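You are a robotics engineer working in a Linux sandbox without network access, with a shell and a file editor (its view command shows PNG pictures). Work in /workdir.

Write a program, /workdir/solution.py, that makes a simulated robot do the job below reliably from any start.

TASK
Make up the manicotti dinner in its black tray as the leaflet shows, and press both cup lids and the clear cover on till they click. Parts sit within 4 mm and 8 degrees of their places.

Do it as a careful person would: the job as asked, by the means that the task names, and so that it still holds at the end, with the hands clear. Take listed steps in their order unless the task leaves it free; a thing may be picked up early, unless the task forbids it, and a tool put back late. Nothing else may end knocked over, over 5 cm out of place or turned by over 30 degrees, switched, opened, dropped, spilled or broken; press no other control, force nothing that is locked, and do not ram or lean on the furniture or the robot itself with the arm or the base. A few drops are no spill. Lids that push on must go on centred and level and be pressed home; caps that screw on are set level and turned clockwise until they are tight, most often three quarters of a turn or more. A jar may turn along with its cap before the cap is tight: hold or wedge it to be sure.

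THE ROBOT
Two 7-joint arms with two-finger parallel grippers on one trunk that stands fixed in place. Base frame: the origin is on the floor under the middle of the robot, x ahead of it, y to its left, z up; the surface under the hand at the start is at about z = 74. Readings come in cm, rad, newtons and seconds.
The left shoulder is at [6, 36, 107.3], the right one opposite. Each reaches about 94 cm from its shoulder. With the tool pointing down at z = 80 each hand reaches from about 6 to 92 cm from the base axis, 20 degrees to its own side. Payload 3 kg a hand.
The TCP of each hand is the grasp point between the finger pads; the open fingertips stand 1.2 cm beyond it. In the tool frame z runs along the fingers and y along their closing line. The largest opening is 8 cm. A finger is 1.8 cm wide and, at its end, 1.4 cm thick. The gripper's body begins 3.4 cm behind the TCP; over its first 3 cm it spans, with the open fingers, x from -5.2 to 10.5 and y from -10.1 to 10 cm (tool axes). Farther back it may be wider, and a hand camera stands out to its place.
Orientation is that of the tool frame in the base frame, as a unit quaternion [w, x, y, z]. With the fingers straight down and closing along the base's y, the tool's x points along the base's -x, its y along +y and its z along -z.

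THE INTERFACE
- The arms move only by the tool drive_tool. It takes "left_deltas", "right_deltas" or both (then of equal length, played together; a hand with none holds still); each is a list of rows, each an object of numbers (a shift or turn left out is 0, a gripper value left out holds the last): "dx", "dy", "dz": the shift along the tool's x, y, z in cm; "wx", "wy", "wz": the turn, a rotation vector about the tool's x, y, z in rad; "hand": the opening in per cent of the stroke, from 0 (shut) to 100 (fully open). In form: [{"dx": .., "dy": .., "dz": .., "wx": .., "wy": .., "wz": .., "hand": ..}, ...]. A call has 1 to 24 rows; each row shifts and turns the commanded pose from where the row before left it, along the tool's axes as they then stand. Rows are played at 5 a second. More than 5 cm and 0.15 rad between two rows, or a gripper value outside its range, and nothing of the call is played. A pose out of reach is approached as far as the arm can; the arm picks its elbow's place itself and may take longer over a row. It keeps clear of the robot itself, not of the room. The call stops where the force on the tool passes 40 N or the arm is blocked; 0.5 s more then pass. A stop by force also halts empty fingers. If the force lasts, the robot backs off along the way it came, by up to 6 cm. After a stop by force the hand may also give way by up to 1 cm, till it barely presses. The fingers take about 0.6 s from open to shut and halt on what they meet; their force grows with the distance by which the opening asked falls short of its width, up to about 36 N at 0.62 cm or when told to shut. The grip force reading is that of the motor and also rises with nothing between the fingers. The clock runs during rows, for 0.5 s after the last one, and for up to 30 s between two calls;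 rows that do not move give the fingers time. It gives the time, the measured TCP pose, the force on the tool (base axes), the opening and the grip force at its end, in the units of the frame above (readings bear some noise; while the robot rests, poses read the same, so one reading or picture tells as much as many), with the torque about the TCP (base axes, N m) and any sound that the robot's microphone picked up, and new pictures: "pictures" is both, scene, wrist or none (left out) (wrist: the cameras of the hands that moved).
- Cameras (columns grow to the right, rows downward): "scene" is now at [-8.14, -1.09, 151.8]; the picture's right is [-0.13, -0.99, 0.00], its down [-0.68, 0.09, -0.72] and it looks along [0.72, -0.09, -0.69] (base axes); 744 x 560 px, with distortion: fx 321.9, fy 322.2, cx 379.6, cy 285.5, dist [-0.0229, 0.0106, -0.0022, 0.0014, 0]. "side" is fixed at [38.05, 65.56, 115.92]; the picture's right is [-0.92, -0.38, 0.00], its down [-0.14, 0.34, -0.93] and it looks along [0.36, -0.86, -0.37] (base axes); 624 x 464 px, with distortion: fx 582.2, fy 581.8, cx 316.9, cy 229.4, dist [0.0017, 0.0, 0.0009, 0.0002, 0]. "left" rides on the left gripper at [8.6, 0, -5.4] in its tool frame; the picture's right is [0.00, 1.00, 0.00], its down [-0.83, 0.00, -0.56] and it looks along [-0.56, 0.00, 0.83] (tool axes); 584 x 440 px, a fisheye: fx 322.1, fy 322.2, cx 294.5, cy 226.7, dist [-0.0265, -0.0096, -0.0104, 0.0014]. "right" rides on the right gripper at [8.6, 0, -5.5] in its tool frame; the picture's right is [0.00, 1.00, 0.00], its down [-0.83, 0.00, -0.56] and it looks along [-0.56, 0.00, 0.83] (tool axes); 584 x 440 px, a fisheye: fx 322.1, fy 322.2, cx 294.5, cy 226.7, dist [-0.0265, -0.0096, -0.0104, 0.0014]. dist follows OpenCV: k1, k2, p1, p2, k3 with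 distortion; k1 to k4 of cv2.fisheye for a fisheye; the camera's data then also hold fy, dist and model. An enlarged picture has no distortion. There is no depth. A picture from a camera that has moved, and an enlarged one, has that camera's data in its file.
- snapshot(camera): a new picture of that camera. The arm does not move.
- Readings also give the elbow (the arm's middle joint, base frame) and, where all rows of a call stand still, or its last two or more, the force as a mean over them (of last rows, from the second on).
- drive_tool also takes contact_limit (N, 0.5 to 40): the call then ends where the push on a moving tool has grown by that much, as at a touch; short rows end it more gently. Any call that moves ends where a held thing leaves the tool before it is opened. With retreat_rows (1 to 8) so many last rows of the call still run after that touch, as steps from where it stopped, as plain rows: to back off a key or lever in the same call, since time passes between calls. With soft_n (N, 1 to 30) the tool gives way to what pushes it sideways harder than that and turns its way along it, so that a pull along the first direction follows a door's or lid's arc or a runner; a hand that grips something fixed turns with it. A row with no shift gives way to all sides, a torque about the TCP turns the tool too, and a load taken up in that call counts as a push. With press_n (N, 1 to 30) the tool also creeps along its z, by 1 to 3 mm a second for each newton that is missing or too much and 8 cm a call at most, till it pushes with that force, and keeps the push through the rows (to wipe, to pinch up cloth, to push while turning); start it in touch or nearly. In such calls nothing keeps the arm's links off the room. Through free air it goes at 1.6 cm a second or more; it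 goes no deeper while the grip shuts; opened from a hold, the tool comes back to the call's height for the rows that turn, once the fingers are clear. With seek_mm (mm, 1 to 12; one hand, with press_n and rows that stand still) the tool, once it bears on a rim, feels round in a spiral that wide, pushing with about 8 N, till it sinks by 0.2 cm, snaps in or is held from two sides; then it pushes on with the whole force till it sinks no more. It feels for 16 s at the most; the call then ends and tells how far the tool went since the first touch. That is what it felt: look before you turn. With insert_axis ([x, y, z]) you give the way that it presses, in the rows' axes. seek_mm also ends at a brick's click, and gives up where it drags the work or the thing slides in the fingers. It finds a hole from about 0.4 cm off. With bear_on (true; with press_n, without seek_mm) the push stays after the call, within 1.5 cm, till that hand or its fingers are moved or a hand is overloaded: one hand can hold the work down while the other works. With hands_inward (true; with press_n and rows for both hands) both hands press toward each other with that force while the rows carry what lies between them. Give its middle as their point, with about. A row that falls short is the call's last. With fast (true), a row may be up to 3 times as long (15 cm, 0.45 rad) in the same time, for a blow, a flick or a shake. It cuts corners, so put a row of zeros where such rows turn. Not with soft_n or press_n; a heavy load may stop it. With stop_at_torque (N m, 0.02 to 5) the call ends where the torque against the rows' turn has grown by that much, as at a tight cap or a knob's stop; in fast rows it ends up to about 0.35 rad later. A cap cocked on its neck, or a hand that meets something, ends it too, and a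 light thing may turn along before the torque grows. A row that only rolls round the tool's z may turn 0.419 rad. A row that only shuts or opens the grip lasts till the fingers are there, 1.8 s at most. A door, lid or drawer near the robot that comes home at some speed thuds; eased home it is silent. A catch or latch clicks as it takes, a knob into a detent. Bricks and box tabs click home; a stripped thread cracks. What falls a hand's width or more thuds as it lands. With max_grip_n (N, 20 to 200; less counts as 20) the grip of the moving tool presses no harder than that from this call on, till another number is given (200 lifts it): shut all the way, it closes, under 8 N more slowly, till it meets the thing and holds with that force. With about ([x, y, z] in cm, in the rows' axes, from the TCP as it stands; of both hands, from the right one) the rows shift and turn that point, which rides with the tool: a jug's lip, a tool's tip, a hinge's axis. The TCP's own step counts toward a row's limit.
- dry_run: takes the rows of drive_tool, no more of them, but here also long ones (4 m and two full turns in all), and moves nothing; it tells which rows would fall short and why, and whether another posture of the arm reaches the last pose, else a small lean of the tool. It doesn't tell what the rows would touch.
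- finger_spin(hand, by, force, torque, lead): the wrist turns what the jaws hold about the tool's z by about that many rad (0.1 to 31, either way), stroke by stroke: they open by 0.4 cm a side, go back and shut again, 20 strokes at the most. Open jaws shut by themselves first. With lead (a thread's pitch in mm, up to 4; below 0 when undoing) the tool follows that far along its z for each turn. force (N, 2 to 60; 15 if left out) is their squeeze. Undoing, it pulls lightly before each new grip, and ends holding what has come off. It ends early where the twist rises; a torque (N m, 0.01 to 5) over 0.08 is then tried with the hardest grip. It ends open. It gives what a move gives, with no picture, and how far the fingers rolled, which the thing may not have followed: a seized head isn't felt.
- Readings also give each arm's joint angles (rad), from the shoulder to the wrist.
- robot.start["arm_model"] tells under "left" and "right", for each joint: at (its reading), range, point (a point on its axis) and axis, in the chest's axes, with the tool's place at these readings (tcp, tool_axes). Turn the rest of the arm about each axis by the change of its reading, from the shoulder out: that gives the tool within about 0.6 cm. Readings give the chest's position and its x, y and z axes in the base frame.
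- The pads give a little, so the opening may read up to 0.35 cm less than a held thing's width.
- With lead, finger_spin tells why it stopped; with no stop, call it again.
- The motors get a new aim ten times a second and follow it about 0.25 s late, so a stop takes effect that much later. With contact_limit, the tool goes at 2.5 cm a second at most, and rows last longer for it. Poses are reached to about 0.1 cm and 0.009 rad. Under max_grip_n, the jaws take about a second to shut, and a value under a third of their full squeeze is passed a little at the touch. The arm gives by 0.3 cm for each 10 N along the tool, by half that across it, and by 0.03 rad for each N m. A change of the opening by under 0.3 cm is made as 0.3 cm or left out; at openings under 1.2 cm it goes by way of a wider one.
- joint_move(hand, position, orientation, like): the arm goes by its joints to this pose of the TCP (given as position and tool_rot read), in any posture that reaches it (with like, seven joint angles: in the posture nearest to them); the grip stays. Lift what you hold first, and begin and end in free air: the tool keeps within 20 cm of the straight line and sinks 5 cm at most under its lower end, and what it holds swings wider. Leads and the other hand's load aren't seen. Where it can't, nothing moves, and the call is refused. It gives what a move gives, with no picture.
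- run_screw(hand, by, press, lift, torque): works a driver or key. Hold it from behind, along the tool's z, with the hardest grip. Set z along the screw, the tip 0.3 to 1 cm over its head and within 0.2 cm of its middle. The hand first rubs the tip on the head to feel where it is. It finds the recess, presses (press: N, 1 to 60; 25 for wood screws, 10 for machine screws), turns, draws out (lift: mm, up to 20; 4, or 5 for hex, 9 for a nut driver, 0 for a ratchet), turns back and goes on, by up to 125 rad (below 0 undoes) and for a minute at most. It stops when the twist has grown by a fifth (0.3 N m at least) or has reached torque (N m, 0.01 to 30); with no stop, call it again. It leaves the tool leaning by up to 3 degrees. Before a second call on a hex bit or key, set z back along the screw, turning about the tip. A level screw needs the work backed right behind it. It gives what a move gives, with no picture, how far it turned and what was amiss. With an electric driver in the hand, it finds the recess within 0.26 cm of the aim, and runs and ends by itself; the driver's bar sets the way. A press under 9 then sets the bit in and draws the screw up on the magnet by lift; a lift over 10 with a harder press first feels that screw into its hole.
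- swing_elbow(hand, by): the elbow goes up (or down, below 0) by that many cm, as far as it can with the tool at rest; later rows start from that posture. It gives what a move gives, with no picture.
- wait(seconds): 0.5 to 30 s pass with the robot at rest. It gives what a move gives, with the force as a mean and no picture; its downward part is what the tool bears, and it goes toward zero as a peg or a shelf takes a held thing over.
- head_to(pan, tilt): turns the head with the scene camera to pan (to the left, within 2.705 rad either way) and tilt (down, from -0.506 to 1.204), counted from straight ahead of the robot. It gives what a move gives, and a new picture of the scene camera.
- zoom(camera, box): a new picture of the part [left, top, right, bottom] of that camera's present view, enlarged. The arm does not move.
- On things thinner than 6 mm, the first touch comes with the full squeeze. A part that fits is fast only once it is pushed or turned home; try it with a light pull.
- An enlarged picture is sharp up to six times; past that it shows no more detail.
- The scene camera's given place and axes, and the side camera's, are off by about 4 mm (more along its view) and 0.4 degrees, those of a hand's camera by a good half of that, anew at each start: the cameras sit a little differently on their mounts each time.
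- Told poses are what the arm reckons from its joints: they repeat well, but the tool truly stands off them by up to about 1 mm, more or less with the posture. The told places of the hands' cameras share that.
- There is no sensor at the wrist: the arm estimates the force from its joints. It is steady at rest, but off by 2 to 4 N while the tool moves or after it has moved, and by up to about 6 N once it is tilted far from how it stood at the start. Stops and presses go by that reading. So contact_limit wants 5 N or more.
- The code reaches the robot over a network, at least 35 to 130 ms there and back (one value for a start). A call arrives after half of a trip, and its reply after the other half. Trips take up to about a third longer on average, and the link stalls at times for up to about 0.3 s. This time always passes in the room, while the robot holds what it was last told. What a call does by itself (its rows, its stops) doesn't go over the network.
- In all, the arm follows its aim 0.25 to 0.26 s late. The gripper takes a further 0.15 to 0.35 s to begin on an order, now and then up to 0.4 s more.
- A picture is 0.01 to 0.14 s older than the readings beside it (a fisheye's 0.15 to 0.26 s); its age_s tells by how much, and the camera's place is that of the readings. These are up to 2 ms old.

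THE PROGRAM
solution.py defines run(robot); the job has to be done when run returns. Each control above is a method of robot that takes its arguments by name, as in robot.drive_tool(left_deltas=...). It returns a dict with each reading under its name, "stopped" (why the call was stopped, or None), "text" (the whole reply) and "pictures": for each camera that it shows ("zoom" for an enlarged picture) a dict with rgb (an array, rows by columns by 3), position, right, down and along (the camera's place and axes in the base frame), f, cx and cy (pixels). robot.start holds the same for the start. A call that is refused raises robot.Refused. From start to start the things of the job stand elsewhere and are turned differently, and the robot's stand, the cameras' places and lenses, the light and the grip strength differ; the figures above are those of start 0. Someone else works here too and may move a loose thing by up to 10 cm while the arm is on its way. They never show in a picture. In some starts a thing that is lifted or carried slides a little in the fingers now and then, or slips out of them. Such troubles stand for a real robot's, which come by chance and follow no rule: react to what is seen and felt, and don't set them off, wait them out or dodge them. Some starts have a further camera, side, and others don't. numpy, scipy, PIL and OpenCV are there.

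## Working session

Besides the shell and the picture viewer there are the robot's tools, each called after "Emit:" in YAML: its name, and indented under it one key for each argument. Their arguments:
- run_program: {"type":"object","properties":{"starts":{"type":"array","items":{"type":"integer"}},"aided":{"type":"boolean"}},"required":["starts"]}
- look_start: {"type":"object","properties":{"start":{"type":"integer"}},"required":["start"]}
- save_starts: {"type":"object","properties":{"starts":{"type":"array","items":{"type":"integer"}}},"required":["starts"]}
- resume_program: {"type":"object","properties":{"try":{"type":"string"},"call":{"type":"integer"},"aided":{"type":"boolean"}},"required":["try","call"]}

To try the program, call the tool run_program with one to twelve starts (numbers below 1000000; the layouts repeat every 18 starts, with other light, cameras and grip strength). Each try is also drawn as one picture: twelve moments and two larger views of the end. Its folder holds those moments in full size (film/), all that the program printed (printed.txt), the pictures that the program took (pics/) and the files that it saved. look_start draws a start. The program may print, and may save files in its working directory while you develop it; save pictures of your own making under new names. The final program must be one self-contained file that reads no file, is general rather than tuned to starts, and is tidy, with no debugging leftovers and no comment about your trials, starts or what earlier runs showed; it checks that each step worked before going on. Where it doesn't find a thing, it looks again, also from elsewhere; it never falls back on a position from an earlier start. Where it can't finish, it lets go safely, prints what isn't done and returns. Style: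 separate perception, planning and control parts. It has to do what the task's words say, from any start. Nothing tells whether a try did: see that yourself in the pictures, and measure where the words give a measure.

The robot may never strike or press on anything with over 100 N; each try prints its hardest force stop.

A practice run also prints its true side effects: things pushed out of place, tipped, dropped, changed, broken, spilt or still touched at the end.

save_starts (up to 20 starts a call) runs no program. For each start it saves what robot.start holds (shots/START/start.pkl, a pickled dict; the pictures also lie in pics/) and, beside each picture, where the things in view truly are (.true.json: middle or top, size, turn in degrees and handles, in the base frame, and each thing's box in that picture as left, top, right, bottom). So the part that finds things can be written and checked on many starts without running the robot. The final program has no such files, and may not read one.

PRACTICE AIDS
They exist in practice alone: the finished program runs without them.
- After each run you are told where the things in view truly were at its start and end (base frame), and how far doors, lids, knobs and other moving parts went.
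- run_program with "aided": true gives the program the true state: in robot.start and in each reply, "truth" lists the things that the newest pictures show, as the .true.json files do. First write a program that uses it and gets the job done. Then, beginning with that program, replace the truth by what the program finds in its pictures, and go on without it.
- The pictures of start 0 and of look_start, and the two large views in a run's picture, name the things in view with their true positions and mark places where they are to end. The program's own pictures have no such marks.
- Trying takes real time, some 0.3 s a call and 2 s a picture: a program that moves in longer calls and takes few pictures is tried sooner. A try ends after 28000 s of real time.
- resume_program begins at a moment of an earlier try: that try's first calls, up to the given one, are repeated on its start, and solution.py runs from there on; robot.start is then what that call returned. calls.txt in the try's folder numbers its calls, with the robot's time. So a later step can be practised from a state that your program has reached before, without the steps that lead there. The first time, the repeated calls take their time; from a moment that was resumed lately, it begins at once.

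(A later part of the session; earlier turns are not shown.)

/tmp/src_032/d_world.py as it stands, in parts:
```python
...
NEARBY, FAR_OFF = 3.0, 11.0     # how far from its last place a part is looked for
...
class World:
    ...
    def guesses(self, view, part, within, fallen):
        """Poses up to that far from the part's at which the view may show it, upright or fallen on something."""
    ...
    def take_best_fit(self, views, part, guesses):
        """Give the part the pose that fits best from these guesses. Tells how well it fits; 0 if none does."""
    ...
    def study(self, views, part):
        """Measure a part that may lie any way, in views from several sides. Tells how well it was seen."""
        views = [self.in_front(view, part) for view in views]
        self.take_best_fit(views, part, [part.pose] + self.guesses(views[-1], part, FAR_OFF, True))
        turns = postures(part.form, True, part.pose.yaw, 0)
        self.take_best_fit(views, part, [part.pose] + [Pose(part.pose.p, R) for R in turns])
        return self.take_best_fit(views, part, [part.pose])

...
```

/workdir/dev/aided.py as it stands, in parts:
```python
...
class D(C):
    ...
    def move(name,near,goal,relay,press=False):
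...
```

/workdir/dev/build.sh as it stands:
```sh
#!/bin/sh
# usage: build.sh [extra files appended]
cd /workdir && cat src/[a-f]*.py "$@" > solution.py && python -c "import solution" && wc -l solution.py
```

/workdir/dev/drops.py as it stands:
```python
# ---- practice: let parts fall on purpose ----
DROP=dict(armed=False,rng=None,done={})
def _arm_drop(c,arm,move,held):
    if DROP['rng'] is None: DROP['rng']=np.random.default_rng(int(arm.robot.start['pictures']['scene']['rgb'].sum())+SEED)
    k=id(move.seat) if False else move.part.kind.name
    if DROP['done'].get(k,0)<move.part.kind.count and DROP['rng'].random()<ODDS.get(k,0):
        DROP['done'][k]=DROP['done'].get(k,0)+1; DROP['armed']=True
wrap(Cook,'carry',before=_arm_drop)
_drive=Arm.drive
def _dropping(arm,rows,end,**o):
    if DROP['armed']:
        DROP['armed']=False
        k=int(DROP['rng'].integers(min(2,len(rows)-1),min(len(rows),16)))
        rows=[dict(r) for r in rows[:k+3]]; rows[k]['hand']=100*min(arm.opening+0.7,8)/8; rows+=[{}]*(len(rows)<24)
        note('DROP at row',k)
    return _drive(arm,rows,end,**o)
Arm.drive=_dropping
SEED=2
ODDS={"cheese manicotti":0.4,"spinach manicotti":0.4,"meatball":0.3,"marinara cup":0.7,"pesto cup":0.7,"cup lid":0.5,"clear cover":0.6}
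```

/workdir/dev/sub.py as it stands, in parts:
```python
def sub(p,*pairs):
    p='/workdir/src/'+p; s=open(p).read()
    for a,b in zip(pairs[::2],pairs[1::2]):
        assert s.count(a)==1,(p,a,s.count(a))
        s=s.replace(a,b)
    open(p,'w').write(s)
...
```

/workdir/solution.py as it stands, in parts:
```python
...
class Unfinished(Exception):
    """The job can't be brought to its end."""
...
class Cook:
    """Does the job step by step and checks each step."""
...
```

Emit:
run_program:
  starts: [23,28,36,39,41,43,44,47]
  aided: true

```text
start 23: the program ran to its end; ended at 615 s after 403 calls; force stops 0; side effects: none; picture: runs/033_start23/film.png
truly, at the start (base frame, cm): frozen cheese manicotti middle [84.8, 27.8, 76.6], turned -79.0 degrees; frozen spinach manicotti middle [86.2, 17.6, 76.6], turned -86.0 degrees; frozen cheese manicotti middle [85.5, 22.7, 76.6], turned -80.0 degrees; frozen spinach manicotti middle [87.0, 12.4, 76.6], turned -84.0 degrees; frozen meatball middle [73.7, 25.2, 76.9], turned -82.0 degrees; frozen meatball middle [75.3, 18.6, 76.9], turned -32.0 degrees; frozen meatball middle [75.7, 11.8, 76.9], turned 18.0 degrees; marinara portion cup middle [65.8, 22.1, 77.0], turned -82.0 degrees; pesto portion cup middle [67.2, 12.6, 77.0], turned -82.0 degrees; portion cup lid middle [59.5, -7.6, 74.5], turned -93.0 degrees; portion cup lid middle [61.6, -27.2, 74.5], turned -119.0 degrees; dome cover middle [77.4, -46.1, 76.6], turned 3.0 degrees; dinner tray middle [77.6, -14.0, 75.3], turned -90.0 degrees; prep board middle [78.2, 19.0, 74.6], turned -82.0 degrees
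truly, at the end (base frame, cm): frozen cheese manicotti middle [80.3, -12.8, 75.8], turned -90.0 degrees; frozen spinach manicotti middle [80.3, -8.3, 75.8], turned -91.0 degrees; frozen cheese manicotti middle [80.1, -3.5, 75.8], turned -90.0 degrees; frozen spinach manicotti middle [80.2, -17.4, 75.8], turned -90.0 degrees; frozen meatball middle [72.3, -4.4, 76.1], turned -96.0 degrees; frozen meatball middle [72.3, -10.5, 76.1], turned -49.0 degrees; frozen meatball middle [72.3, -16.6, 76.1], turned 19.0 degrees; marinara portion cup middle [81.7, -23.2, 76.2], turned -110.0 degrees; pesto portion cup middle [73.6, -23.3, 76.2], turned -65.0 degrees; portion cup lid middle [73.6, -23.3, 77.9], turned -78.0 degrees; portion cup lid middle [81.7, -23.2, 77.9], turned -102.0 degrees; dome cover middle [77.7, -13.9, 78.6], turned -90.0 degrees
The dinner is made up; lids and cover clicked home.

start 28: the program ran to its end; ended at 604 s after 395 calls; force stops 0; side effects: none; picture: runs/033_start28/film.png
truly, at the start (base frame, cm): frozen cheese manicotti middle [83.1, 22.1, 76.6], turned -87.0 degrees; frozen spinach manicotti middle [83.1, 11.7, 76.6], turned -94.0 degrees; frozen cheese manicotti middle [83.1, 16.9, 76.6], turned -88.0 degrees; frozen spinach manicotti middle [83.2, 6.5, 76.6], turned -92.0 degrees; frozen meatball middle [71.8, 21.0, 76.9], turned -90.0 degrees; frozen meatball middle [72.4, 14.2, 76.9], turned -40.0 degrees; frozen meatball middle [71.9, 7.4, 76.9], turned 10.0 degrees; marinara portion cup middle [63.5, 18.9, 77.0], turned -90.0 degrees; pesto portion cup middle [63.6, 9.3, 77.0], turned -90.0 degrees; portion cup lid middle [60.7, -18.1, 74.5], turned -93.0 degrees; portion cup lid middle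 [59.8, -26.8, 74.5], turned -107.0 degrees; dome cover middle [80.9, -48.5, 76.6], turned -11.0 degrees; prep board middle [75.3, 14.2, 74.6], turned -90.0 degrees; dinner tray middle [77.6, -14.0, 75.3], turned -90.0 degrees
truly, at the end (base frame, cm): frozen cheese manicotti middle [80.2, -3.7, 75.8], turned -90.0 degrees; frozen spinach manicotti middle [80.3, -8.1, 75.8], turned -90.0 degrees; frozen cheese manicotti middle [80.3, -12.9, 75.8], turned -90.0 degrees; frozen spinach manicotti middle [80.2, -17.5, 75.8], turned -90.0 degrees; frozen meatball middle [72.3, -4.4, 76.1], turned -106.0 degrees; frozen meatball middle [72.3, -10.5, 76.1], turned -57.0 degrees; frozen meatball middle [72.3, -16.6, 76.1], turned 26.0 degrees; marinara portion cup middle [81.7, -23.4, 76.2], turned -90.0 degrees; pesto portion cup middle [73.5, -23.3, 76.2], turned -72.0 degrees; portion cup lid middle [81.7, -23.4, 77.9], turned -79.0 degrees; portion cup lid middle [73.5, -23.3, 77.9], turned -90.0 degrees; dome cover middle [77.7, -13.9, 78.6], turned -90.0 degrees
spinach manicotti for the slot 4: the fingers came down on something
The dinner is made up; lids and cover clicked home.

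start 36: the program ran to its end; ended at 531 s after 354 calls; force stops 0; side effects: none; picture: runs/033_start36/film.png
truly, at the start (base frame, cm): frozen cheese manicotti middle [80.3, 22.9, 76.6], turned -89.0 degrees; frozen spinach manicotti middle [79.9, 12.5, 76.6], turned -96.0 degrees; frozen cheese manicotti middle [80.1, 17.7, 76.6], turned -90.0 degrees; frozen spinach manicotti middle [79.7, 7.3, 76.6], turned -94.0 degrees; frozen meatball middle [69.0, 22.3, 76.9], turned -92.0 degrees; frozen meatball middle [69.3, 15.5, 76.9], turned -42.0 degrees; frozen meatball middle [68.5, 8.7, 76.9], turned 8.0 degrees; marinara portion cup middle [60.6, 20.6, 77.0], turned -92.0 degrees; pesto portion cup middle [60.2, 11.0, 77.0], turned -92.0 degrees; portion cup lid middle [62.2, -15.4, 74.5], turned -86.0 degrees; portion cup lid middle [63.3, -24.5, 74.5], turned -93.0 degrees; dome cover middle [71.5, -44.1, 76.6], turned 6.0 degrees; dinner tray middle [77.6, -14.0, 75.3], turned -90.0 degrees; prep board middle [72.2, 15.4, 74.6], turned -92.0 degrees
truly, at the end (base frame, cm): frozen cheese manicotti middle [80.3, -3.7, 75.8], turned -90.0 degrees; frozen spinach manicotti middle [80.3, -8.3, 75.8], turned -90.0 degrees; frozen cheese manicotti middle [80.2, -12.7, 75.8], turned -90.0 degrees; frozen spinach manicotti middle [80.2, -17.5, 75.8], turned -90.0 degrees; frozen meatball middle [72.3, -4.4, 76.1], turned -106.0 degrees; frozen meatball middle [72.3, -10.5, 76.1], turned -57.0 degrees; frozen meatball middle [72.3, -16.6, 76.1], turned 23.0 degrees; marinara portion cup middle [81.9, -23.3, 76.2], turned -92.0 degrees; pesto portion cup middle [73.6, -23.2, 76.2], turned -75.0 degrees; portion cup lid middle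 [73.6, -23.2, 77.9], turned -69.0 degrees; portion cup lid middle [81.9, -23.3, 77.9], turned -78.0 degrees; dome cover middle [77.7, -13.9, 78.6], turned -90.0 degrees
The dinner is made up; lids and cover clicked home.

start 39: the program ran to its end; ended at 831 s after 497 calls; force stops 0; side effects: none; picture: runs/033_start39/film.png
truly, at the start (base frame, cm): frozen cheese manicotti middle [83.4, 22.2, 76.6], turned -99.0 degrees; frozen spinach manicotti middle [81.3, 12.0, 76.6], turned -106.0 degrees; frozen cheese manicotti middle [82.4, 17.1, 76.6], turned -100.0 degrees; frozen spinach manicotti middle [80.3, 6.9, 76.6], turned -104.0 degrees; frozen meatball middle [72.2, 23.5, 76.9], turned -102.0 degrees; frozen meatball middle [71.4, 16.7, 76.9], turned -52.0 degrees; frozen meatball middle [69.4, 10.1, 76.9], turned -2.0 degrees; marinara portion cup middle [63.6, 23.2, 77.0], turned -102.0 degrees; pesto portion cup middle [61.7, 13.8, 77.0], turned -102.0 degrees; portion cup lid middle [60.6, -10.1, 74.5], turned -86.0 degrees; portion cup lid middle [61.9, -24.0, 74.5], turned -78.0 degrees; dome cover middle [71.1, -43.7, 76.6], turned -8.0 degrees; prep board middle [74.2, 16.1, 74.6], turned -102.0 degrees; dinner tray middle [77.6, -14.0, 75.3], turned -90.0 degrees
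truly, at the end (base frame, cm): frozen cheese manicotti middle [80.2, -3.8, 75.8], turned -90.0 degrees; frozen spinach manicotti middle [80.2, -8.4, 75.8], turned -90.0 degrees; frozen cheese manicotti middle [80.1, -12.9, 75.8], turned -90.0 degrees; frozen spinach manicotti middle [80.2, -17.6, 75.8], turned -91.0 degrees; frozen meatball middle [72.1, -4.5, 76.1], turned -118.0 degrees; frozen meatball middle [72.1, -10.6, 76.1], turned -67.0 degrees; frozen meatball middle [72.1, -16.7, 76.1], turned 12.0 degrees; marinara portion cup middle [81.6, -23.3, 76.2], turned -116.0 degrees; pesto portion cup middle [73.5, -23.4, 76.2], turned -85.0 degrees; portion cup lid middle [73.5, -23.4, 77.9], turned -71.0 degrees; portion cup lid middle [81.6, -23.3, 77.9], turned -62.0 degrees; dome cover middle [77.5, -14.0, 78.6], turned -90.0 degrees
spinach manicotti for the slot 4: the part slipped out of the fingers
cheese manicotti for the slot 1: the part slipped out of the fingers
cheese manicotti for the slot 1: it isn't where it was
cheese manicotti for the slot 1: it isn't where it was
clear cover for the tray's rim: the part slipped out of the fingers
The dinner is made up; lids and cover clicked home.

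start 41: the program ran to its end; ended at 602 s after 397 calls; force stops 0; side effects: none; picture: runs/033_start41/film.png
truly, at the start (base frame, cm): frozen cheese manicotti middle [84.8, 27.8, 76.6], turned -79.0 degrees; frozen spinach manicotti middle [86.2, 17.5, 76.6], turned -86.0 degrees; frozen cheese manicotti middle [85.5, 22.7, 76.6], turned -80.0 degrees; frozen spinach manicotti middle [87.0, 12.4, 76.6], turned -84.0 degrees; frozen meatball middle [73.7, 25.2, 76.9], turned -82.0 degrees; frozen meatball middle [75.3, 18.6, 76.9], turned -32.0 degrees; frozen meatball middle [75.7, 11.8, 76.9], turned 18.0 degrees; marinara portion cup middle [65.8, 22.1, 77.0], turned -82.0 degrees; pesto portion cup middle [67.2, 12.6, 77.0], turned -82.0 degrees; portion cup lid middle [59.5, -7.6, 74.5], turned -93.0 degrees; portion cup lid middle [61.6, -27.2, 74.5], turned -119.0 degrees; dome cover middle [77.4, -46.2, 76.6], turned 3.0 degrees; dinner tray middle [77.6, -14.0, 75.3], turned -90.0 degrees; prep board middle [78.2, 19.0, 74.6], turned -82.0 degrees
truly, at the end (base frame, cm): frozen cheese manicotti middle [80.2, -13.0, 75.8], turned -90.0 degrees; frozen spinach manicotti middle [80.2, -8.4, 75.8], turned -90.0 degrees; frozen cheese manicotti middle [80.2, -3.8, 75.8], turned -90.0 degrees; frozen spinach manicotti middle [80.2, -17.4, 75.8], turned -90.0 degrees; frozen meatball middle [72.3, -4.5, 76.1], turned -113.0 degrees; frozen meatball middle [72.3, -10.6, 76.1], turned -17.0 degrees; frozen meatball middle [72.3, -16.6, 76.1], turned 18.0 degrees; marinara portion cup middle [81.8, -23.4, 76.2], turned -111.0 degrees; pesto portion cup middle [73.7, -23.4, 76.2], turned -67.0 degrees; portion cup lid middle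 [73.7, -23.4, 77.9], turned -78.0 degrees; portion cup lid middle [81.8, -23.4, 77.9], turned -104.0 degrees; dome cover middle [77.7, -14.0, 78.6], turned -90.0 degrees
The dinner is made up; lids and cover clicked home.

start 43: the program ran to its end; ended at 574 s after 377 calls; force stops 0; side effects: none; picture: runs/033_start43/film.png
truly, at the start (base frame, cm): frozen cheese manicotti middle [82.1, 24.4, 76.6], turned -95.0 degrees; frozen spinach manicotti middle [80.6, 14.1, 76.6], turned -102.0 degrees; frozen cheese manicotti middle [81.4, 19.3, 76.6], turned -96.0 degrees; frozen spinach manicotti middle [79.9, 9.0, 76.6], turned -100.0 degrees; frozen meatball middle [70.8, 25.1, 76.9], turned -98.0 degrees; frozen meatball middle [70.4, 18.2, 76.9], turned -48.0 degrees; frozen meatball middle [68.9, 11.6, 76.9], turned 2.0 degrees; marinara portion cup middle [62.3, 24.3, 77.0], turned -98.0 degrees; pesto portion cup middle [60.9, 14.8, 77.0], turned -98.0 degrees; portion cup lid middle [61.1, -13.9, 74.5], turned -80.0 degrees; portion cup lid middle [61.8, -25.3, 74.5], turned -88.0 degrees; dome cover middle [80.0, -47.3, 76.6], turned 21.0 degrees; prep board middle [73.3, 17.8, 74.6], turned -98.0 degrees; dinner tray middle [77.6, -14.0, 75.3], turned -90.0 degrees
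truly, at the end (base frame, cm): frozen cheese manicotti middle [80.2, -3.7, 75.8], turned -90.0 degrees; frozen spinach manicotti middle [80.2, -8.4, 75.8], turned -90.0 degrees; frozen cheese manicotti middle [80.2, -12.9, 75.8], turned -91.0 degrees; frozen spinach manicotti middle [80.2, -17.5, 75.8], turned -90.0 degrees; frozen meatball middle [72.3, -4.4, 76.1], turned -113.0 degrees; frozen meatball middle [72.3, -10.5, 76.1], turned -64.0 degrees; frozen meatball middle [72.3, -16.6, 76.1], turned 17.0 degrees; marinara portion cup middle [81.9, -23.4, 76.2], turned -128.0 degrees; pesto portion cup middle [73.7, -23.3, 76.2], turned -83.0 degrees; portion cup lid middle [73.7, -23.3, 77.9], turned -65.0 degrees; portion cup lid middle [81.9, -23.4, 77.9], turned -73.0 degrees; dome cover middle [77.7, -13.9, 78.6], turned -90.0 degrees
The dinner is made up; lids and cover clicked home.

start 44: the program ran to its end; ended at 567 s after 380 calls; force stops 0; side effects: none; picture: runs/033_start44/film.png
truly, at the start (base frame, cm): frozen cheese manicotti middle [82.0, 26.4, 76.6], turned -89.0 degrees; frozen spinach manicotti middle [81.7, 16.0, 76.6], turned -96.0 degrees; frozen cheese manicotti middle [81.8, 21.2, 76.6], turned -90.0 degrees; frozen spinach manicotti middle [81.5, 10.8, 76.6], turned -94.0 degrees; frozen meatball middle [70.7, 25.7, 76.9], turned -92.0 degrees; frozen meatball middle [71.1, 18.9, 76.9], turned -42.0 degrees; frozen meatball middle [70.3, 12.1, 76.9], turned 8.0 degrees; marinara portion cup middle [62.3, 23.9, 77.0], turned -92.0 degrees; pesto portion cup middle [62.0, 14.3, 77.0], turned -92.0 degrees; portion cup lid middle [61.8, -14.4, 74.5], turned -97.0 degrees; portion cup lid middle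 [60.8, -25.0, 74.5], turned -97.0 degrees; dome cover middle [81.8, -45.7, 76.6], turned 13.0 degrees; dinner tray middle [77.6, -14.0, 75.3], turned -90.0 degrees; prep board middle [74.0, 18.8, 74.6], turned -92.0 degrees
truly, at the end (base frame, cm): frozen cheese manicotti middle [80.4, -12.7, 75.8], turned -90.0 degrees; frozen spinach manicotti middle [80.4, -8.3, 75.8], turned -90.0 degrees; frozen cheese manicotti middle [80.2, -3.7, 75.8], turned -89.0 degrees; frozen spinach manicotti middle [80.2, -17.5, 75.8], turned -90.0 degrees; frozen meatball middle [72.3, -4.4, 76.1], turned -101.0 degrees; frozen meatball middle [72.3, -10.5, 76.1], turned -54.0 degrees; frozen meatball middle [72.3, -16.6, 76.1], turned 8.0 degrees; marinara portion cup middle [81.8, -23.3, 76.2], turned -121.0 degrees; pesto portion cup middle [73.6, -23.3, 76.2], turned -76.0 degrees; portion cup lid middle [73.6, -23.3, 77.9], turned -81.0 degrees; portion cup lid middle [81.8, -23.3, 77.9], turned -83.0 degrees; dome cover middle [77.7, -13.9, 78.6], turned -90.0 degrees
The dinner is made up; lids and cover clicked home.

start 47: the program ran to its end; ended at 655 s after 417 calls; force stops 0; side effects: none; picture: runs/033_start47/film.png
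truly, at the start (base frame, cm): frozen cheese manicotti middle [82.2, 25.9, 76.6], turned -84.0 degrees; frozen spinach manicotti middle [82.7, 15.5, 76.6], turned -91.0 degrees; frozen cheese manicotti middle [82.4, 20.7, 76.6], turned -85.0 degrees; frozen spinach manicotti middle [82.9, 10.3, 76.6], turned -89.0 degrees; frozen meatball middle [71.0, 24.4, 76.9], turned -87.0 degrees; frozen meatball middle [71.9, 17.6, 76.9], turned -37.0 degrees; frozen meatball middle [71.6, 10.8, 76.9], turned 13.0 degrees; marinara portion cup middle [62.8, 22.0, 77.0], turned -87.0 degrees; pesto portion cup middle [63.2, 12.4, 77.0], turned -87.0 degrees; portion cup lid middle [62.1, -10.9, 74.5], turned -76.0 degrees; portion cup lid middle [60.2, -30.9, 74.5], turned -58.0 degrees; dome cover middle [82.2, -42.9, 76.6], turned -4.0 degrees; prep board middle [74.8, 17.7, 74.6], turned -87.0 degrees; dinner tray middle [77.6, -14.0, 75.3], turned -90.0 degrees
truly, at the end (base frame, cm): frozen cheese manicotti middle [80.3, -3.6, 75.8], turned -90.0 degrees; frozen spinach manicotti middle [80.2, -8.2, 75.8], turned -90.0 degrees; frozen cheese manicotti middle [80.2, -12.8, 75.8], turned -90.0 degrees; frozen spinach manicotti middle [80.2, -17.4, 75.8], turned -90.0 degrees; frozen meatball middle [72.3, -4.4, 76.1], turned -102.0 degrees; frozen meatball middle [72.3, -10.5, 76.1], turned -54.0 degrees; frozen meatball middle [72.3, -16.6, 76.1], turned 56.0 degrees; marinara portion cup middle [81.9, -23.4, 76.2], turned -117.0 degrees; pesto portion cup middle [73.7, -23.4, 76.2], turned -73.0 degrees; portion cup lid middle [73.7, -23.4, 77.9], turned -61.0 degrees; portion cup lid middle [81.9, -23.4, 77.9], turned -42.0 degrees; dome cover middle [77.7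, -13.9, 78.6], turned -90.0 degrees
spinach manicotti for the slot 4: the part slipped out of the fingers
meatball for the round pocket 3: the part slipped out of the fingers
The dinner is made up; lids and cover clicked home.
```

```bash
cd /workdir; grep -B8 -A12 "came down" runs/033_start28/out.txt | cut -c1-220; echo ======; grep -A60 "cheese manicotti for the slot 1: the part slipped" runs/033_start39/out.txt | grep -v "loose \(clear\|cup lid\|marinara\|pesto\|meatball\)" | cut -c1-220 | head -36
```

```text
[53 81s]   checked False off [0.1  0.18 0.01] click False
[57 92s]   see close_in 18 spinach manicotti 11.0 0.87 [80.25 -3.64 75.75] 0 moved [-0.12 -0.02  0.  ] ERR [ 0.05  0.06 -0.05] yaw 0.2 tilt 0.0/0 
[60 95s]   see close_in 19 spinach manicotti 3.0 0.77 [80.3  -3.66 75.75] 0 moved [ 0.05 -0.01 -0.  ] ERR [ 0.1   0.04 -0.05] yaw 0.4 tilt 0.0/0 
[60 95s] MOVE spinach manicotti right -> slot 4 cost 2.2 | [77.1  -3.68 76.55] yaw 0 pitch -0 room 0.36 reach 1.9 | [ 77.06 -17.61  76.54] yaw -0 pitch 0 room 2.00 reach 6.6
[63 101s]    drive_tool {'contact_limit': 5} [77.1, -3.55, 77.81] [0.0, 1.6, -0.1] stopped in row 11 (right hand): the force on the tool changed by as much as was asked; the []
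[63 101s]   felt [-0.    0.13  1.26] 0.13 [0.0, 1.6, -0.1]
[64 102s]    drive_tool {'contact_limit': 5} [77.03, -3.59, 77.78] [-0.7, 0.8, 0.4] stopped in row 3 (right hand): the force on the tool changed by as much as was asked; the  []
[64 102s]   felt [-0.07  0.09  1.23] 0.06 [-0.7, 0.8, 0.4]
[65 103s] PRINT spinach manicotti for the slot 4: the fingers came down on something
[72 112s]   loose clear cover [ 80.87 -48.51  74.  ] ERR [-0.03 -0.01  0.  ] yaw 0.0 tilt 0.0/0 
[72 112s]   loose cup lid [ 59.71 -26.77  74.5 ] ERR [-0.09  0.03  0.  ] yaw 0.0 tilt 0.0/0 
[72 112s]   loose cup lid [ 60.67 -18.08  74.5 ] ERR [-0.03  0.02  0.  ] yaw 0.0 tilt 0.0/0 
[72 112s]   loose marinara cup [63.52 18.93 77.  ] ERR [0.02 0.03 0.  ] yaw 0.0 tilt 0.0/0 
[72 112s]   loose pesto cup [63.57  9.34 77.  ] ERR [-0.03  0.04  0.  ] yaw 0.0 tilt 0.0/0 
[72 112s]   loose spinach manicotti [83.14 11.7  76.55] ERR [ 0.04  0.   -0.05] yaw 0.4 tilt 0.0/0 
[72 112s]   loose spinach manicotti [80.35 -3.59 75.74] ERR [ 0.05  0.01 -0.06] yaw 0.0 tilt 0.0/1 
[72 112s]   loose cheese manicotti [83.19 22.08 76.55] ERR [ 0.09 -0.02 -0.05] yaw 0.5 tilt 0.0/0 
[72 112s]   loose cheese manicotti [83.24 16.9  76.55] ERR [ 0.14 -0.   -0.05] yaw 0.4 tilt 0.0/0 
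[72 112s]   loose meatball [72.48 14.21 76.9 ] ERR [0.08 0.01 0.  ] yaw 0.0 tilt 0.0/0 
[72 112s]   loose meatball [71.92  7.41 76.9 ] ERR [0.02 0.01 0.  ] yaw 0.0 tilt 0.0/0 
[72 112s]   loose meatball [71.83 21.01 76.9 ] ERR [0.03 0.01 0.  ] yaw 0.0 tilt 0.0/0 
======
[196 316s] PRINT cheese manicotti for the slot 1: the part slipped out of the fingers
[203 326s]   loose cheese manicotti [ 67.42 -23.14  76.55] ERR [-12.58 -10.24   0.75] yaw 90.0 tilt 0.0/0 BIG
[212 344s]   STUDY 53 cheese manicotti q0.00 [ 67.42 -23.14  76.55] axis [0. 0. 1.] moved [0. 0. 0.] ERR [-12.58 -10.24   0.75] yaw 90.0 tilt 0.0/0 BIG
[212 344s] PRINT cheese manicotti for the slot 1: it isn't where it was
[218 351s]   loose cheese manicotti [ 67.42 -23.15  76.55] ERR [-12.58 -10.25   0.75] yaw 90.0 tilt 0.0/0 BIG
[227 370s]   STUDY 60 cheese manicotti q0.00 [ 67.42 -23.15  76.55] axis [0. 0. 1.] moved [0. 0. 0.] ERR [-12.58 -10.25   0.75] yaw 90.0 tilt 0.0/0 BIG
[227 370s] PRINT cheese manicotti for the slot 1: it isn't where it was
[233 377s]   loose cheese manicotti [ 67.42 -23.15  76.55] ERR [-12.58 -10.25   0.75] yaw 90.0 tilt 0.0/0 BIG
[246 400s]   loose cheese manicotti [80.78  2.16 75.35] ERR [ 0.38 -0.14 -0.45] yaw 4.2 tilt 0.0/33 BIG
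[256 422s]   STUDY 71 cheese manicotti q0.90 [80.41  2.24 75.84] axis [-0.08  0.01  1.  ] moved [-0.37  0.08  0.49] ERR [ 0.01 -0.06  0.04] yaw 3.1 tilt 4.5/33 
[256 422s] DRAG cheese manicotti [80.41  2.24 75.84] ('left', array([80.21,  2.27, 78.38]), array([-5.94,  0.82,  0.  ]))
[259 431s]    drive_tool {'contact_limit': 5} [80.17, 2.2, 78.47] [-0.6, -1.0, 0.3] stopped in row 9 (left hand): the force on the tool changed by as much as was asked; the c []
[259 431s]   felt [-0.04 -0.07  0.69] 0.08 [-0.6, -1.0, 0.3]
[271 453s]   STUDY 74 cheese manicotti q0.94 [75.98  2.86 75.44] axis [-0.  0.  1.] moved [ 1.52 -0.2  -0.4 ] ERR [-0.02 -0.04  0.04] yaw 0.5 tilt 0.0/26 
[273 463s] MOVE cheese manicotti right -> slot 1 cost 6.3 | [72.8   3.23 76.74] yaw -7 pitch 0 room 0.64 reach 2.6 | [76.88 -3.73 77.03] yaw 0 pitch -0 room 0.50 reach 2.2
[276 469s]   felt [ 0.04 -0.05  0.01] 0.27 [-0.2, 0.4, 3.6]
[277 471s]   gripped 2.61 39.6 [ 0.03 -0.05  0.01]
[280 475s]   held 75 [0.1  0.04 0.05] 0.3 q0.84 ERR [-0.06 -0.05 -0.03] yaw 0.4 tilt 0.2/26 
[280 475s]   tray True [-0.01  0.03 -0.02] 0.18
[282 479s]    drive_tool {'contact_limit': 5} [76.95, -3.8, 77.14] [0.4, -1.0, 1.1] stopped in row 9 (right hand): the force on the tool changed by as much as was asked; the  []
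[282 479s]   felt [-0.04 -0.05  0.32] 0.23 [0.4, -1.0, 1.1]
[288 485s]   tray True [-0.    0.01 -0.03] 0.19
[288 485s]   see check 76 cheese manicotti 3.0 0.86 [80.17 -3.82 75.73] -0 moved [ 0.07 -0.07  0.02] ERR [ 0.07 -0.02 -0.07] yaw -0.0 tilt 0.0/28 
[288 485s]   checked True off [ 0.07 -0.07  0.02] click False
[291 489s]   see close_in 77 meatball 11.0 0.90 [69.45 10.22 76.89] 0 moved [-0.03 -0.03 -0.02] ERR [-0.05 -0.08 -0.01] yaw 0.0 tilt 0.0/0 
[294 491s]   see close_in 78 meatball 3.0 0.95 [69.49 10.22 76.88] 0 moved [ 0.04 -0.   -0.01] ERR [-0.01 -0.08 -0.02] yaw 0.0 tilt 0.0/0 
[294 491s] MOVE meatball right -> round pocket 3 cost 0.3 | [69.49 10.22 77.37] yaw 0 pitch 4 room 1.80 reach 2.7 | [ 72.12 -16.76  76.56] yaw 15 pitch 4 room 2.00 reach 12.3
[297 497s]   felt [0.02 0.   0.03] 0.16 [-0.7, -0.6, 1.2]
[298 499s]   gripped 3.54 39.7 [ 0.03 -0.01  0.03]
```

```bash
cd /workdir && python - <<'E'
exec(open('dev/sub.py').read())
sub('d_world.py','''        self.take_best_fit(views, part, [part.pose] + self.guesses(views[-1], part, FAR_OFF, True))
''','''        guesses = [pose for fallen in (False, True) for pose in self.guesses(views[-1], part, FAR_OFF, fallen)]
        self.take_best_fit(views, part, [part.pose] + guesses)
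''')
s=open('dev/drops.py').read()
s=s.replace("if DROP['done'].get(k,0)<move.part.kind.count and","if move.seat.name!='board' and DROP['done'].get(k,0)<3 and")
s=s.replace("integers(min(2,len(rows)-1),min(len(rows),16))","integers(min(7,len(rows)//2),min(len(rows),22))")
s=s[:s.index('ODDS={')]+'ODDS={"marinara cup":0.8,"pesto cup":0.9}\n'
s+='''
_adv=Cook.advance
def _advance(c,seat):
    if seat.clicks: raise Unfinished('practice ends before the lids')
    return _adv(c,seat)
Cook.advance=_advance
'''
open('dev/cupdrops.py','w').write(s)
E
sed -i 's/^cd .workdir && cat src.*/cd \/workdir \&\& cat src\/[a-f]*.py "$@" > \/tmp\/solution.new \&\& cp \/tmp\/solution.new solution.py \&\& python -c "import solution" \&\& wc -l solution.py/' dev/build.sh; cat dev/build.sh; dev/build.sh dev/hooks.py dev/cupdrops.py
```

```text
#!/bin/sh
# usage: build.sh [extra files appended]
cd /workdir && cat src/[a-f]*.py "$@" > /tmp/solution.new && cp /tmp/solution.new solution.py && python -c "import solution" && wc -l solution.py
1822 solution.py
```

```bash
cd /workdir && grep -h -B5 "came down" runs/0[123]*/out.txt | grep -v "drive_tool\|see " | cut -c1-200 | tail -32; grep -h "MOVE" runs/033*/out.txt | awk '{for(i=1;i<=NF;i++) if($i=="room"){print $(i+1); break}}' | sort -n | head -20 | tr '\n' ' '; grep -h "MOVE spinach" runs/033_start28/out.txt | cut -c1-200
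```

```text
[199 315s] MOVE meatball left -> round pocket 1 cost 2.0 | [75.8  13.4  77.37] yaw -15 pitch 0 room 1.88 reach 6.7 | [72.27 -4.69 76.54] yaw -30 pitch -0 room 0.86 reach 2.2
[202 320s]   felt [0.03 0.01 1.26] 0.24 [-0.8, 0.6, 1.7]
[203 322s] PRINT meatball for the round pocket 3: the fingers came down on something; looking again
--
[54 90s] MOVE spinach manicotti right -> slot 4 cost 3.2 | [77.66  4.82 76.26] yaw -3 pitch 15 room 0.47 reach 1.3 | [ 76.55 -17.4   76.68] yaw -0 pitch 15 room 2.00 reach 11.3
[57 96s]   felt [-0.04 -0.04  0.42] 0.16 [-0.5, 0.7, -0.2]
[58 96s]   felt [-0.04 -0.01  0.42] 0.16 [-0.9, 0.8, 0.4]
[59 98s] PRINT spinach manicotti for the slot 4: the fingers came down on something
--
[72 120s] MOVE spinach manicotti right -> slot 4 cost 3.2 | [77.66  4.81 76.25] yaw -3 pitch 15 room 0.51 reach 1.3 | [ 76.55 -17.4   76.68] yaw -0 pitch 15 room 2.00 reach 11.3
[75 126s]   felt [-0.09  0.02  0.41] 0.11 [-1.4, 1.1, 0.9]
[76 127s]   felt [-0.08  0.04  0.41] 0.11 [-0.9, 1.3, 1.3]
[77 129s] PRINT spinach manicotti for the slot 4: the fingers came down on something
--
[60 95s] MOVE spinach manicotti right -> slot 4 cost 2.2 | [77.1  -3.68 76.55] yaw 0 pitch -0 room 0.36 reach 1.9 | [ 77.06 -17.61  76.54] yaw -0 pitch 0 room 2.00 reach 6.6
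[63 101s]   felt [-0.    0.13  1.26] 0.13 [0.0, 1.6, -0.1]
[64 102s]   felt [-0.07  0.09  1.23] 0.06 [-0.7, 0.8, 0.4]
[65 103s] PRINT spinach manicotti for the slot 4: the fingers came down on something
0.29 0.36 0.47 0.48 0.49 0.51 0.51 0.54 0.55 0.56 0.59 0.59 0.62 0.64 0.67 0.67 0.69 0.71 0.71 0.72 [36 58s] MOVE spinach manicotti left -> slot 1 cost 5.5 | [79.75  6.6  77.44] yaw -1 pitch 12 room 1.26 reach 4.2 | [76.61 -3.72 76.65] yaw -0 pitch 12 room 0.45 reach 2.3
[60 95s] MOVE spinach manicotti right -> slot 4 cost 2.2 | [77.1  -3.68 76.55] yaw 0 pitch -0 room 0.36 reach 1.9 | [ 77.06 -17.61  76.54] yaw -0 pitch 0 room 2.00 reach 6.6
[78 124s] MOVE spinach manicotti right -> slot 4 cost 2.6 | [77.15 -3.6  76.54] yaw 0 pitch -0 room 0.29 reach 1.8 | [ 77.06 -17.61  76.54] yaw -0 pitch 0 room 2.00 reach 6.6
[144 226s] MOVE spinach manicotti left -> slot 1 cost 6.2 | [79.74 11.9  77.42] yaw -3 pitch 12 room 2.00 reach 6.1 | [76.69 -3.64 76.64] yaw -0 pitch 12 room 0.45 reach 2.2
[168 263s] MOVE spinach manicotti right -> slot 2 cost 2.1 | [80.29 -3.75 76.67] yaw 0 pitch 12 room 0.59 reach 2.5 | [80.31 -8.25 76.65] yaw -0 pitch 12 room 0.51 reach 4.2
```

Emit:
run_program:
  starts: [23,28,36,39,41,43]
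  aided: true

```text
start 23: the program ran to its end; ended at 1047 s after 610 calls; force stops 0; side effects: none; picture: runs/034_start23/film.png
truly, at the start (base frame, cm): frozen cheese manicotti middle [84.8, 27.8, 76.6], turned -79.0 degrees; frozen spinach manicotti middle [86.2, 17.6, 76.6], turned -86.0 degrees; frozen cheese manicotti middle [85.5, 22.7, 76.6], turned -80.0 degrees; frozen spinach manicotti middle [87.0, 12.4, 76.6], turned -84.0 degrees; frozen meatball middle [73.7, 25.2, 76.9], turned -82.0 degrees; frozen meatball middle [75.3, 18.6, 76.9], turned -32.0 degrees; frozen meatball middle [75.7, 11.8, 76.9], turned 18.0 degrees; marinara portion cup middle [65.8, 22.1, 77.0], turned -82.0 degrees; pesto portion cup middle [67.2, 12.6, 77.0], turned -82.0 degrees; portion cup lid middle [59.5, -7.6, 74.5], turned -93.0 degrees; portion cup lid middle [61.6, -27.2, 74.5], turned -119.0 degrees; dome cover middle [77.4, -46.1, 76.6], turned 3.0 degrees; dinner tray middle [77.6, -14.0, 75.3], turned -90.0 degrees; prep board middle [78.2, 19.0, 74.6], turned -82.0 degrees
truly, at the end (base frame, cm): frozen cheese manicotti middle [80.3, -12.8, 75.8], turned -90.0 degrees; frozen spinach manicotti middle [80.2, -8.4, 75.8], turned -90.0 degrees; frozen cheese manicotti middle [80.2, -3.8, 75.8], turned -90.0 degrees; frozen spinach manicotti middle [80.2, -17.5, 75.8], turned -90.0 degrees; frozen meatball middle [72.3, -4.5, 76.1], turned -97.0 degrees; frozen meatball middle [72.3, -10.6, 76.1], turned -48.0 degrees; frozen meatball middle [72.3, -16.7, 76.1], turned 18.0 degrees; marinara portion cup middle [65.8, 22.1, 77.0], turned -82.0 degrees; pesto portion cup middle [72.5, 7.3, 77.0], turned 90.0 degrees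; portion cup lid middle [56.2, -8.0, 74.5], turned -92.0 degrees; portion cup lid middle [61.6, -27.2, 74.5], turned -119.0 degrees; dome cover middle [77.4, -46.1, 76.6], turned 3.0 degrees
pesto cup for the front cup pocket: the part slipped out of the fingers
pesto cup for the front cup pocket: the part slipped out of the fingers
pesto cup for the front cup pocket: it isn't where it was
pesto cup for the front cup pocket: it isn't where it was
pesto cup for the front cup pocket: it isn't where it was
pesto cup for the front cup pocket: it isn't where it was
pesto cup for the front cup pocket: the part slipped out of the fingers
pesto cup for the front cup pocket: it isn't where it was
pesto cup for the front cup pocket: it isn't where it was
pesto cup for the front cup pocket: it isn't where it was
pesto cup for the front cup pocket: it isn't where it was
pesto cup for the front cup pocket: it isn't where it was
Giving up: no pesto cup could be set in the front cup pocket.
Not done: pesto cup (front cup pocket), marinara cup (back cup pocket), cup lid (top of the marinara cup), cup lid (top of the pesto cup), clear cover (tray's rim)

start 28: the program ran to its end; ended at 614 s after 377 calls; force stops 0; side effects: none; picture: runs/034_start28/film.png
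truly, at the start (base frame, cm): frozen cheese manicotti middle [83.1, 22.1, 76.6], turned -87.0 degrees; frozen spinach manicotti middle [83.1, 11.7, 76.6], turned -94.0 degrees; frozen cheese manicotti middle [83.1, 16.9, 76.6], turned -88.0 degrees; frozen spinach manicotti middle [83.2, 6.5, 76.6], turned -92.0 degrees; frozen meatball middle [71.8, 21.0, 76.9], turned -90.0 degrees; frozen meatball middle [72.4, 14.2, 76.9], turned -40.0 degrees; frozen meatball middle [71.9, 7.4, 76.9], turned 10.0 degrees; marinara portion cup middle [63.5, 18.9, 77.0], turned -90.0 degrees; pesto portion cup middle [63.6, 9.3, 77.0], turned -90.0 degrees; portion cup lid middle [60.7, -18.1, 74.5], turned -93.0 degrees; portion cup lid middle [59.8, -26.8, 74.5], turned -107.0 degrees; dome cover middle [80.9, -48.5, 76.6], turned -11.0 degrees; prep board middle [75.3, 14.2, 74.6], turned -90.0 degrees; dinner tray middle [77.6, -14.0, 75.3], turned -90.0 degrees
truly, at the end (base frame, cm): frozen cheese manicotti middle [80.2, -12.9, 75.8], turned -90.0 degrees; frozen spinach manicotti middle [80.2, -8.3, 75.8], turned -90.0 degrees; frozen cheese manicotti middle [80.3, -3.8, 75.8], turned -90.0 degrees; frozen spinach manicotti middle [80.2, -17.5, 75.8], turned -90.0 degrees; frozen meatball middle [72.3, -4.6, 76.1], turned -104.0 degrees; frozen meatball middle [72.3, -10.7, 76.1], turned -55.0 degrees; frozen meatball middle [72.3, -16.8, 76.1], turned 25.0 degrees; marinara portion cup middle [63.5, 18.9, 77.0], turned -90.0 degrees; pesto portion cup middle [58.3, 0.8, 76.3], turned -96.0 degrees; portion cup lid middle [60.7, -18.1, 74.5], turned -93.0 degrees; portion cup lid middle [59.8, -26.8, 74.5], turned -107.0 degrees; dome cover middle [80.9, -48.5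, 76.6], turned -11.0 degrees
pesto cup for the front cup pocket: the part slipped out of the fingers
pesto cup for the front cup pocket: it isn't where it was
pesto cup for the front cup pocket: it isn't where it was
pesto cup for the front cup pocket: it isn't where it was
pesto cup for the front cup pocket: it isn't where it was
pesto cup for the front cup pocket: it isn't where it was
Giving up: no pesto cup could be set in the front cup pocket.
Not done: pesto cup (front cup pocket), marinara cup (back cup pocket), cup lid (top of the marinara cup), cup lid (top of the pesto cup), clear cover (tray's rim)

start 36: the program ran to its end; ended at 812 s after 493 calls; force stops 0; side effects: none; picture: runs/034_start36/film.png
truly, at the start (base frame, cm): frozen cheese manicotti middle [80.3, 22.9, 76.6], turned -89.0 degrees; frozen spinach manicotti middle [79.9, 12.5, 76.6], turned -96.0 degrees; frozen cheese manicotti middle [80.1, 17.7, 76.6], turned -90.0 degrees; frozen spinach manicotti middle [79.7, 7.3, 76.6], turned -94.0 degrees; frozen meatball middle [69.0, 22.3, 76.9], turned -92.0 degrees; frozen meatball middle [69.3, 15.5, 76.9], turned -42.0 degrees; frozen meatball middle [68.5, 8.7, 76.9], turned 8.0 degrees; marinara portion cup middle [60.6, 20.6, 77.0], turned -92.0 degrees; pesto portion cup middle [60.2, 11.0, 77.0], turned -92.0 degrees; portion cup lid middle [62.2, -15.4, 74.5], turned -86.0 degrees; portion cup lid middle [63.3, -24.5, 74.5], turned -93.0 degrees; dome cover middle [71.5, -44.1, 76.6], turned 6.0 degrees; dinner tray middle [77.6, -14.0, 75.3], turned -90.0 degrees; prep board middle [72.2, 15.4, 74.6], turned -92.0 degrees
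truly, at the end (base frame, cm): frozen cheese manicotti middle [80.1, -3.8, 75.8], turned -90.0 degrees; frozen spinach manicotti middle [80.1, -8.4, 75.8], turned -90.0 degrees; frozen cheese manicotti middle [80.0, -13.0, 75.8], turned -90.0 degrees; frozen spinach manicotti middle [80.1, -17.5, 75.8], turned -90.0 degrees; frozen meatball middle [72.1, -4.6, 76.1], turned -109.0 degrees; frozen meatball middle [72.1, -10.7, 76.1], turned -57.0 degrees; frozen meatball middle [72.1, -16.8, 76.1], turned 23.0 degrees; marinara portion cup middle [60.6, 20.6, 77.0], turned -92.0 degrees; pesto portion cup middle [61.4, -2.1, 76.3], turned -91.0 degrees; portion cup lid middle [62.2, -15.4, 74.5], turned -86.0 degrees; portion cup lid middle [63.3, -24.5, 74.5], turned -93.0 degrees; dome cover middle [71.5, -44.1, 76.6], turned 6.0 degrees
pesto cup for the front cup pocket: the part slipped out of the fingers
pesto cup for the front cup pocket: the part slipped out of the fingers
pesto cup for the front cup pocket: it isn't where it was
pesto cup for the front cup pocket: it isn't where it was
pesto cup for the front cup pocket: it isn't where it was
pesto cup for the front cup pocket: it isn't where it was
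pesto cup for the front cup pocket: the part slipped out of the fingers
pesto cup for the front cup pocket: it isn't where it was
pesto cup for the front cup pocket: it isn't where it was
pesto cup for the front cup pocket: the right arm was stopped on its way
pesto cup for the front cup pocket: the right arm was stopped on its way
pesto cup for the front cup pocket: it isn't where it was
Giving up: no pesto cup could be set in the front cup pocket.
The hands couldn't be parked: the right arm was stopped on its way.
Not done: pesto cup (front cup pocket), marinara cup (back cup pocket), cup lid (top of the marinara cup), cup lid (top of the pesto cup), clear cover (tray's rim)

start 39: the program ran to its end; ended at 634 s after 379 calls; force stops 0; side effects: none; picture: runs/034_start39/film.png
truly, at the start (base frame, cm): frozen cheese manicotti middle [83.4, 22.2, 76.6], turned -99.0 degrees; frozen spinach manicotti middle [81.3, 12.0, 76.6], turned -106.0 degrees; frozen cheese manicotti middle [82.4, 17.1, 76.6], turned -100.0 degrees; frozen spinach manicotti middle [80.3, 6.9, 76.6], turned -104.0 degrees; frozen meatball middle [72.2, 23.5, 76.9], turned -102.0 degrees; frozen meatball middle [71.4, 16.7, 76.9], turned -52.0 degrees; frozen meatball middle [69.4, 10.1, 76.9], turned -2.0 degrees; marinara portion cup middle [63.6, 23.2, 77.0], turned -102.0 degrees; pesto portion cup middle [61.7, 13.8, 77.0], turned -102.0 degrees; portion cup lid middle [60.6, -10.1, 74.5], turned -86.0 degrees; portion cup lid middle [61.9, -24.0, 74.5], turned -78.0 degrees; dome cover middle [71.1, -43.7, 76.6], turned -8.0 degrees; prep board middle [74.2, 16.1, 74.6], turned -102.0 degrees; dinner tray middle [77.6, -14.0, 75.3], turned -90.0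 degrees
truly, at the end (base frame, cm): frozen cheese manicotti middle [80.1, -3.8, 75.8], turned -90.0 degrees; frozen spinach manicotti middle [80.1, -8.4, 75.8], turned -90.0 degrees; frozen cheese manicotti middle [80.1, -13.0, 75.8], turned -90.0 degrees; frozen spinach manicotti middle [80.1, -17.5, 75.8], turned -90.0 degrees; frozen meatball middle [72.2, -4.6, 76.1], turned -117.0 degrees; frozen meatball middle [72.2, -10.7, 76.1], turned -67.0 degrees; frozen meatball middle [72.2, -16.8, 76.1], turned 14.0 degrees; marinara portion cup middle [63.6, 23.2, 77.0], turned -102.0 degrees; pesto portion cup middle [64.6, -9.8, 76.3], turned -89.0 degrees; portion cup lid middle [59.1, -10.2, 74.5], turned -83.0 degrees; portion cup lid middle [61.9, -24.0, 74.5], turned -78.0 degrees; dome cover middle [71.1, -43.7, 76.6], turned -8.0 degrees
pesto cup for the front cup pocket: the part slipped out of the fingers
pesto cup for the front cup pocket: it isn't where it was
pesto cup for the front cup pocket: it isn't where it was
pesto cup for the front cup pocket: it isn't where it was
pesto cup for the front cup pocket: it isn't where it was
pesto cup for the front cup pocket: it isn't where it was
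Giving up: no pesto cup could be set in the front cup pocket.
Not done: pesto cup (front cup pocket), marinara cup (back cup pocket), cup lid (top of the marinara cup), cup lid (top of the pesto cup), clear cover (tray's rim)

start 41: the program ran to its end; ended at 579 s after 364 calls; force stops 0; side effects: none; picture: runs/034_start41/film.png
truly, at the start (base frame, cm): frozen cheese manicotti middle [84.8, 27.8, 76.6], turned -79.0 degrees; frozen spinach manicotti middle [86.2, 17.5, 76.6], turned -86.0 degrees; frozen cheese manicotti middle [85.5, 22.7, 76.6], turned -80.0 degrees; frozen spinach manicotti middle [87.0, 12.4, 76.6], turned -84.0 degrees; frozen meatball middle [73.7, 25.2, 76.9], turned -82.0 degrees; frozen meatball middle [75.3, 18.6, 76.9], turned -32.0 degrees; frozen meatball middle [75.7, 11.8, 76.9], turned 18.0 degrees; marinara portion cup middle [65.8, 22.1, 77.0], turned -82.0 degrees; pesto portion cup middle [67.2, 12.6, 77.0], turned -82.0 degrees; portion cup lid middle [59.5, -7.6, 74.5], turned -93.0 degrees; portion cup lid middle [61.6, -27.2, 74.5], turned -119.0 degrees; dome cover middle [77.4, -46.2, 76.6], turned 3.0 degrees; dinner tray middle [77.6, -14.0, 75.3], turned -90.0 degrees; prep board middle [78.2, 19.0, 74.6], turned -82.0 degrees
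truly, at the end (base frame, cm): frozen cheese manicotti middle [80.2, -13.0, 75.8], turned -90.0 degrees; frozen spinach manicotti middle [80.2, -8.5, 75.8], turned -90.0 degrees; frozen cheese manicotti middle [80.2, -3.9, 75.8], turned -90.0 degrees; frozen spinach manicotti middle [80.2, -17.5, 75.8], turned -90.0 degrees; frozen meatball middle [72.3, -4.6, 76.1], turned -98.0 degrees; frozen meatball middle [72.3, -10.7, 76.1], turned -47.0 degrees; frozen meatball middle [72.3, -16.8, 76.1], turned 12.0 degrees; marinara portion cup middle [81.8, -23.4, 76.2], turned -112.0 degrees; pesto portion cup middle [73.5, -23.4, 76.2], turned -51.0 degrees; portion cup lid middle [59.5, -7.6, 74.5], turned -93.0 degrees; portion cup lid middle [61.6, -27.2, 74.5], turned -119.0 degrees; dome cover middle [77.4, -46.2, 76.6], turned 3.0 degrees
pesto cup for the front cup pocket: the part slipped out of the fingers
pesto cup for the front cup pocket: the part slipped out of the fingers
pesto cup for the front cup pocket: the part slipped out of the fingers
Giving up: practice ends before the lids.
Not done: cup lid (top of the marinara cup), cup lid (top of the pesto cup), clear cover (tray's rim)

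start 43: the program ran to its end; ended at 689 s after 425 calls; force stops 0; side effects: dinner lid on the floor; picture: runs/034_start43/film.png
truly, at the start (base frame, cm): frozen cheese manicotti middle [82.1, 24.4, 76.6], turned -95.0 degrees; frozen spinach manicotti middle [80.6, 14.1, 76.6], turned -102.0 degrees; frozen cheese manicotti middle [81.4, 19.3, 76.6], turned -96.0 degrees; frozen spinach manicotti middle [79.9, 9.0, 76.6], turned -100.0 degrees; frozen meatball middle [70.8, 25.1, 76.9], turned -98.0 degrees; frozen meatball middle [70.4, 18.2, 76.9], turned -48.0 degrees; frozen meatball middle [68.9, 11.6, 76.9], turned 2.0 degrees; marinara portion cup middle [62.3, 24.3, 77.0], turned -98.0 degrees; pesto portion cup middle [60.9, 14.8, 77.0], turned -98.0 degrees; portion cup lid middle [61.1, -13.9, 74.5], turned -80.0 degrees; portion cup lid middle [61.8, -25.3, 74.5], turned -88.0 degrees; dome cover middle [80.0, -47.3, 76.6], turned 21.0 degrees; prep board middle [73.3, 17.8, 74.6], turned -98.0 degrees; dinner tray middle [77.6, -14.0, 75.3], turned -90.0 degrees
truly, at the end (base frame, cm): frozen cheese manicotti middle [80.2, -3.7, 75.8], turned -90.0 degrees; frozen spinach manicotti middle [80.1, -8.4, 75.8], turned -90.0 degrees; frozen cheese manicotti middle [80.2, -12.9, 75.8], turned -90.0 degrees; frozen spinach manicotti middle [80.1, -17.5, 75.8], turned -89.0 degrees; frozen meatball middle [72.2, -4.5, 76.1], turned -114.0 degrees; frozen meatball middle [72.2, -10.6, 76.1], turned -64.0 degrees; frozen meatball middle [72.2, -16.7, 76.1], turned 16.0 degrees; marinara portion cup middle [62.3, 24.3, 77.0], turned -98.0 degrees; pesto portion cup middle [60.7, -12.1, 76.3], turned -88.0 degrees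; portion cup lid middle [61.2, -12.1, 0.5], turned 50.0 degrees; portion cup lid middle [61.8, -25.3, 74.5], turned -88.0 degrees; dome cover middle [80.0, -47.3, 76.6], turned 21.0 degrees
pesto cup for the front cup pocket: the part slipped out of the fingers
pesto cup for the front cup pocket: it isn't where it was
pesto cup for the front cup pocket: it isn't where it was
pesto cup for the front cup pocket: it isn't where it was
pesto cup for the front cup pocket: it isn't where it was
pesto cup for the front cup pocket: it isn't where it was
Giving up: no pesto cup could be set in the front cup pocket.
Not done: pesto cup (front cup pocket), marinara cup (back cup pocket), cup lid (top of the marinara cup), cup lid (top of the pesto cup), clear cover (tray's rim)
```

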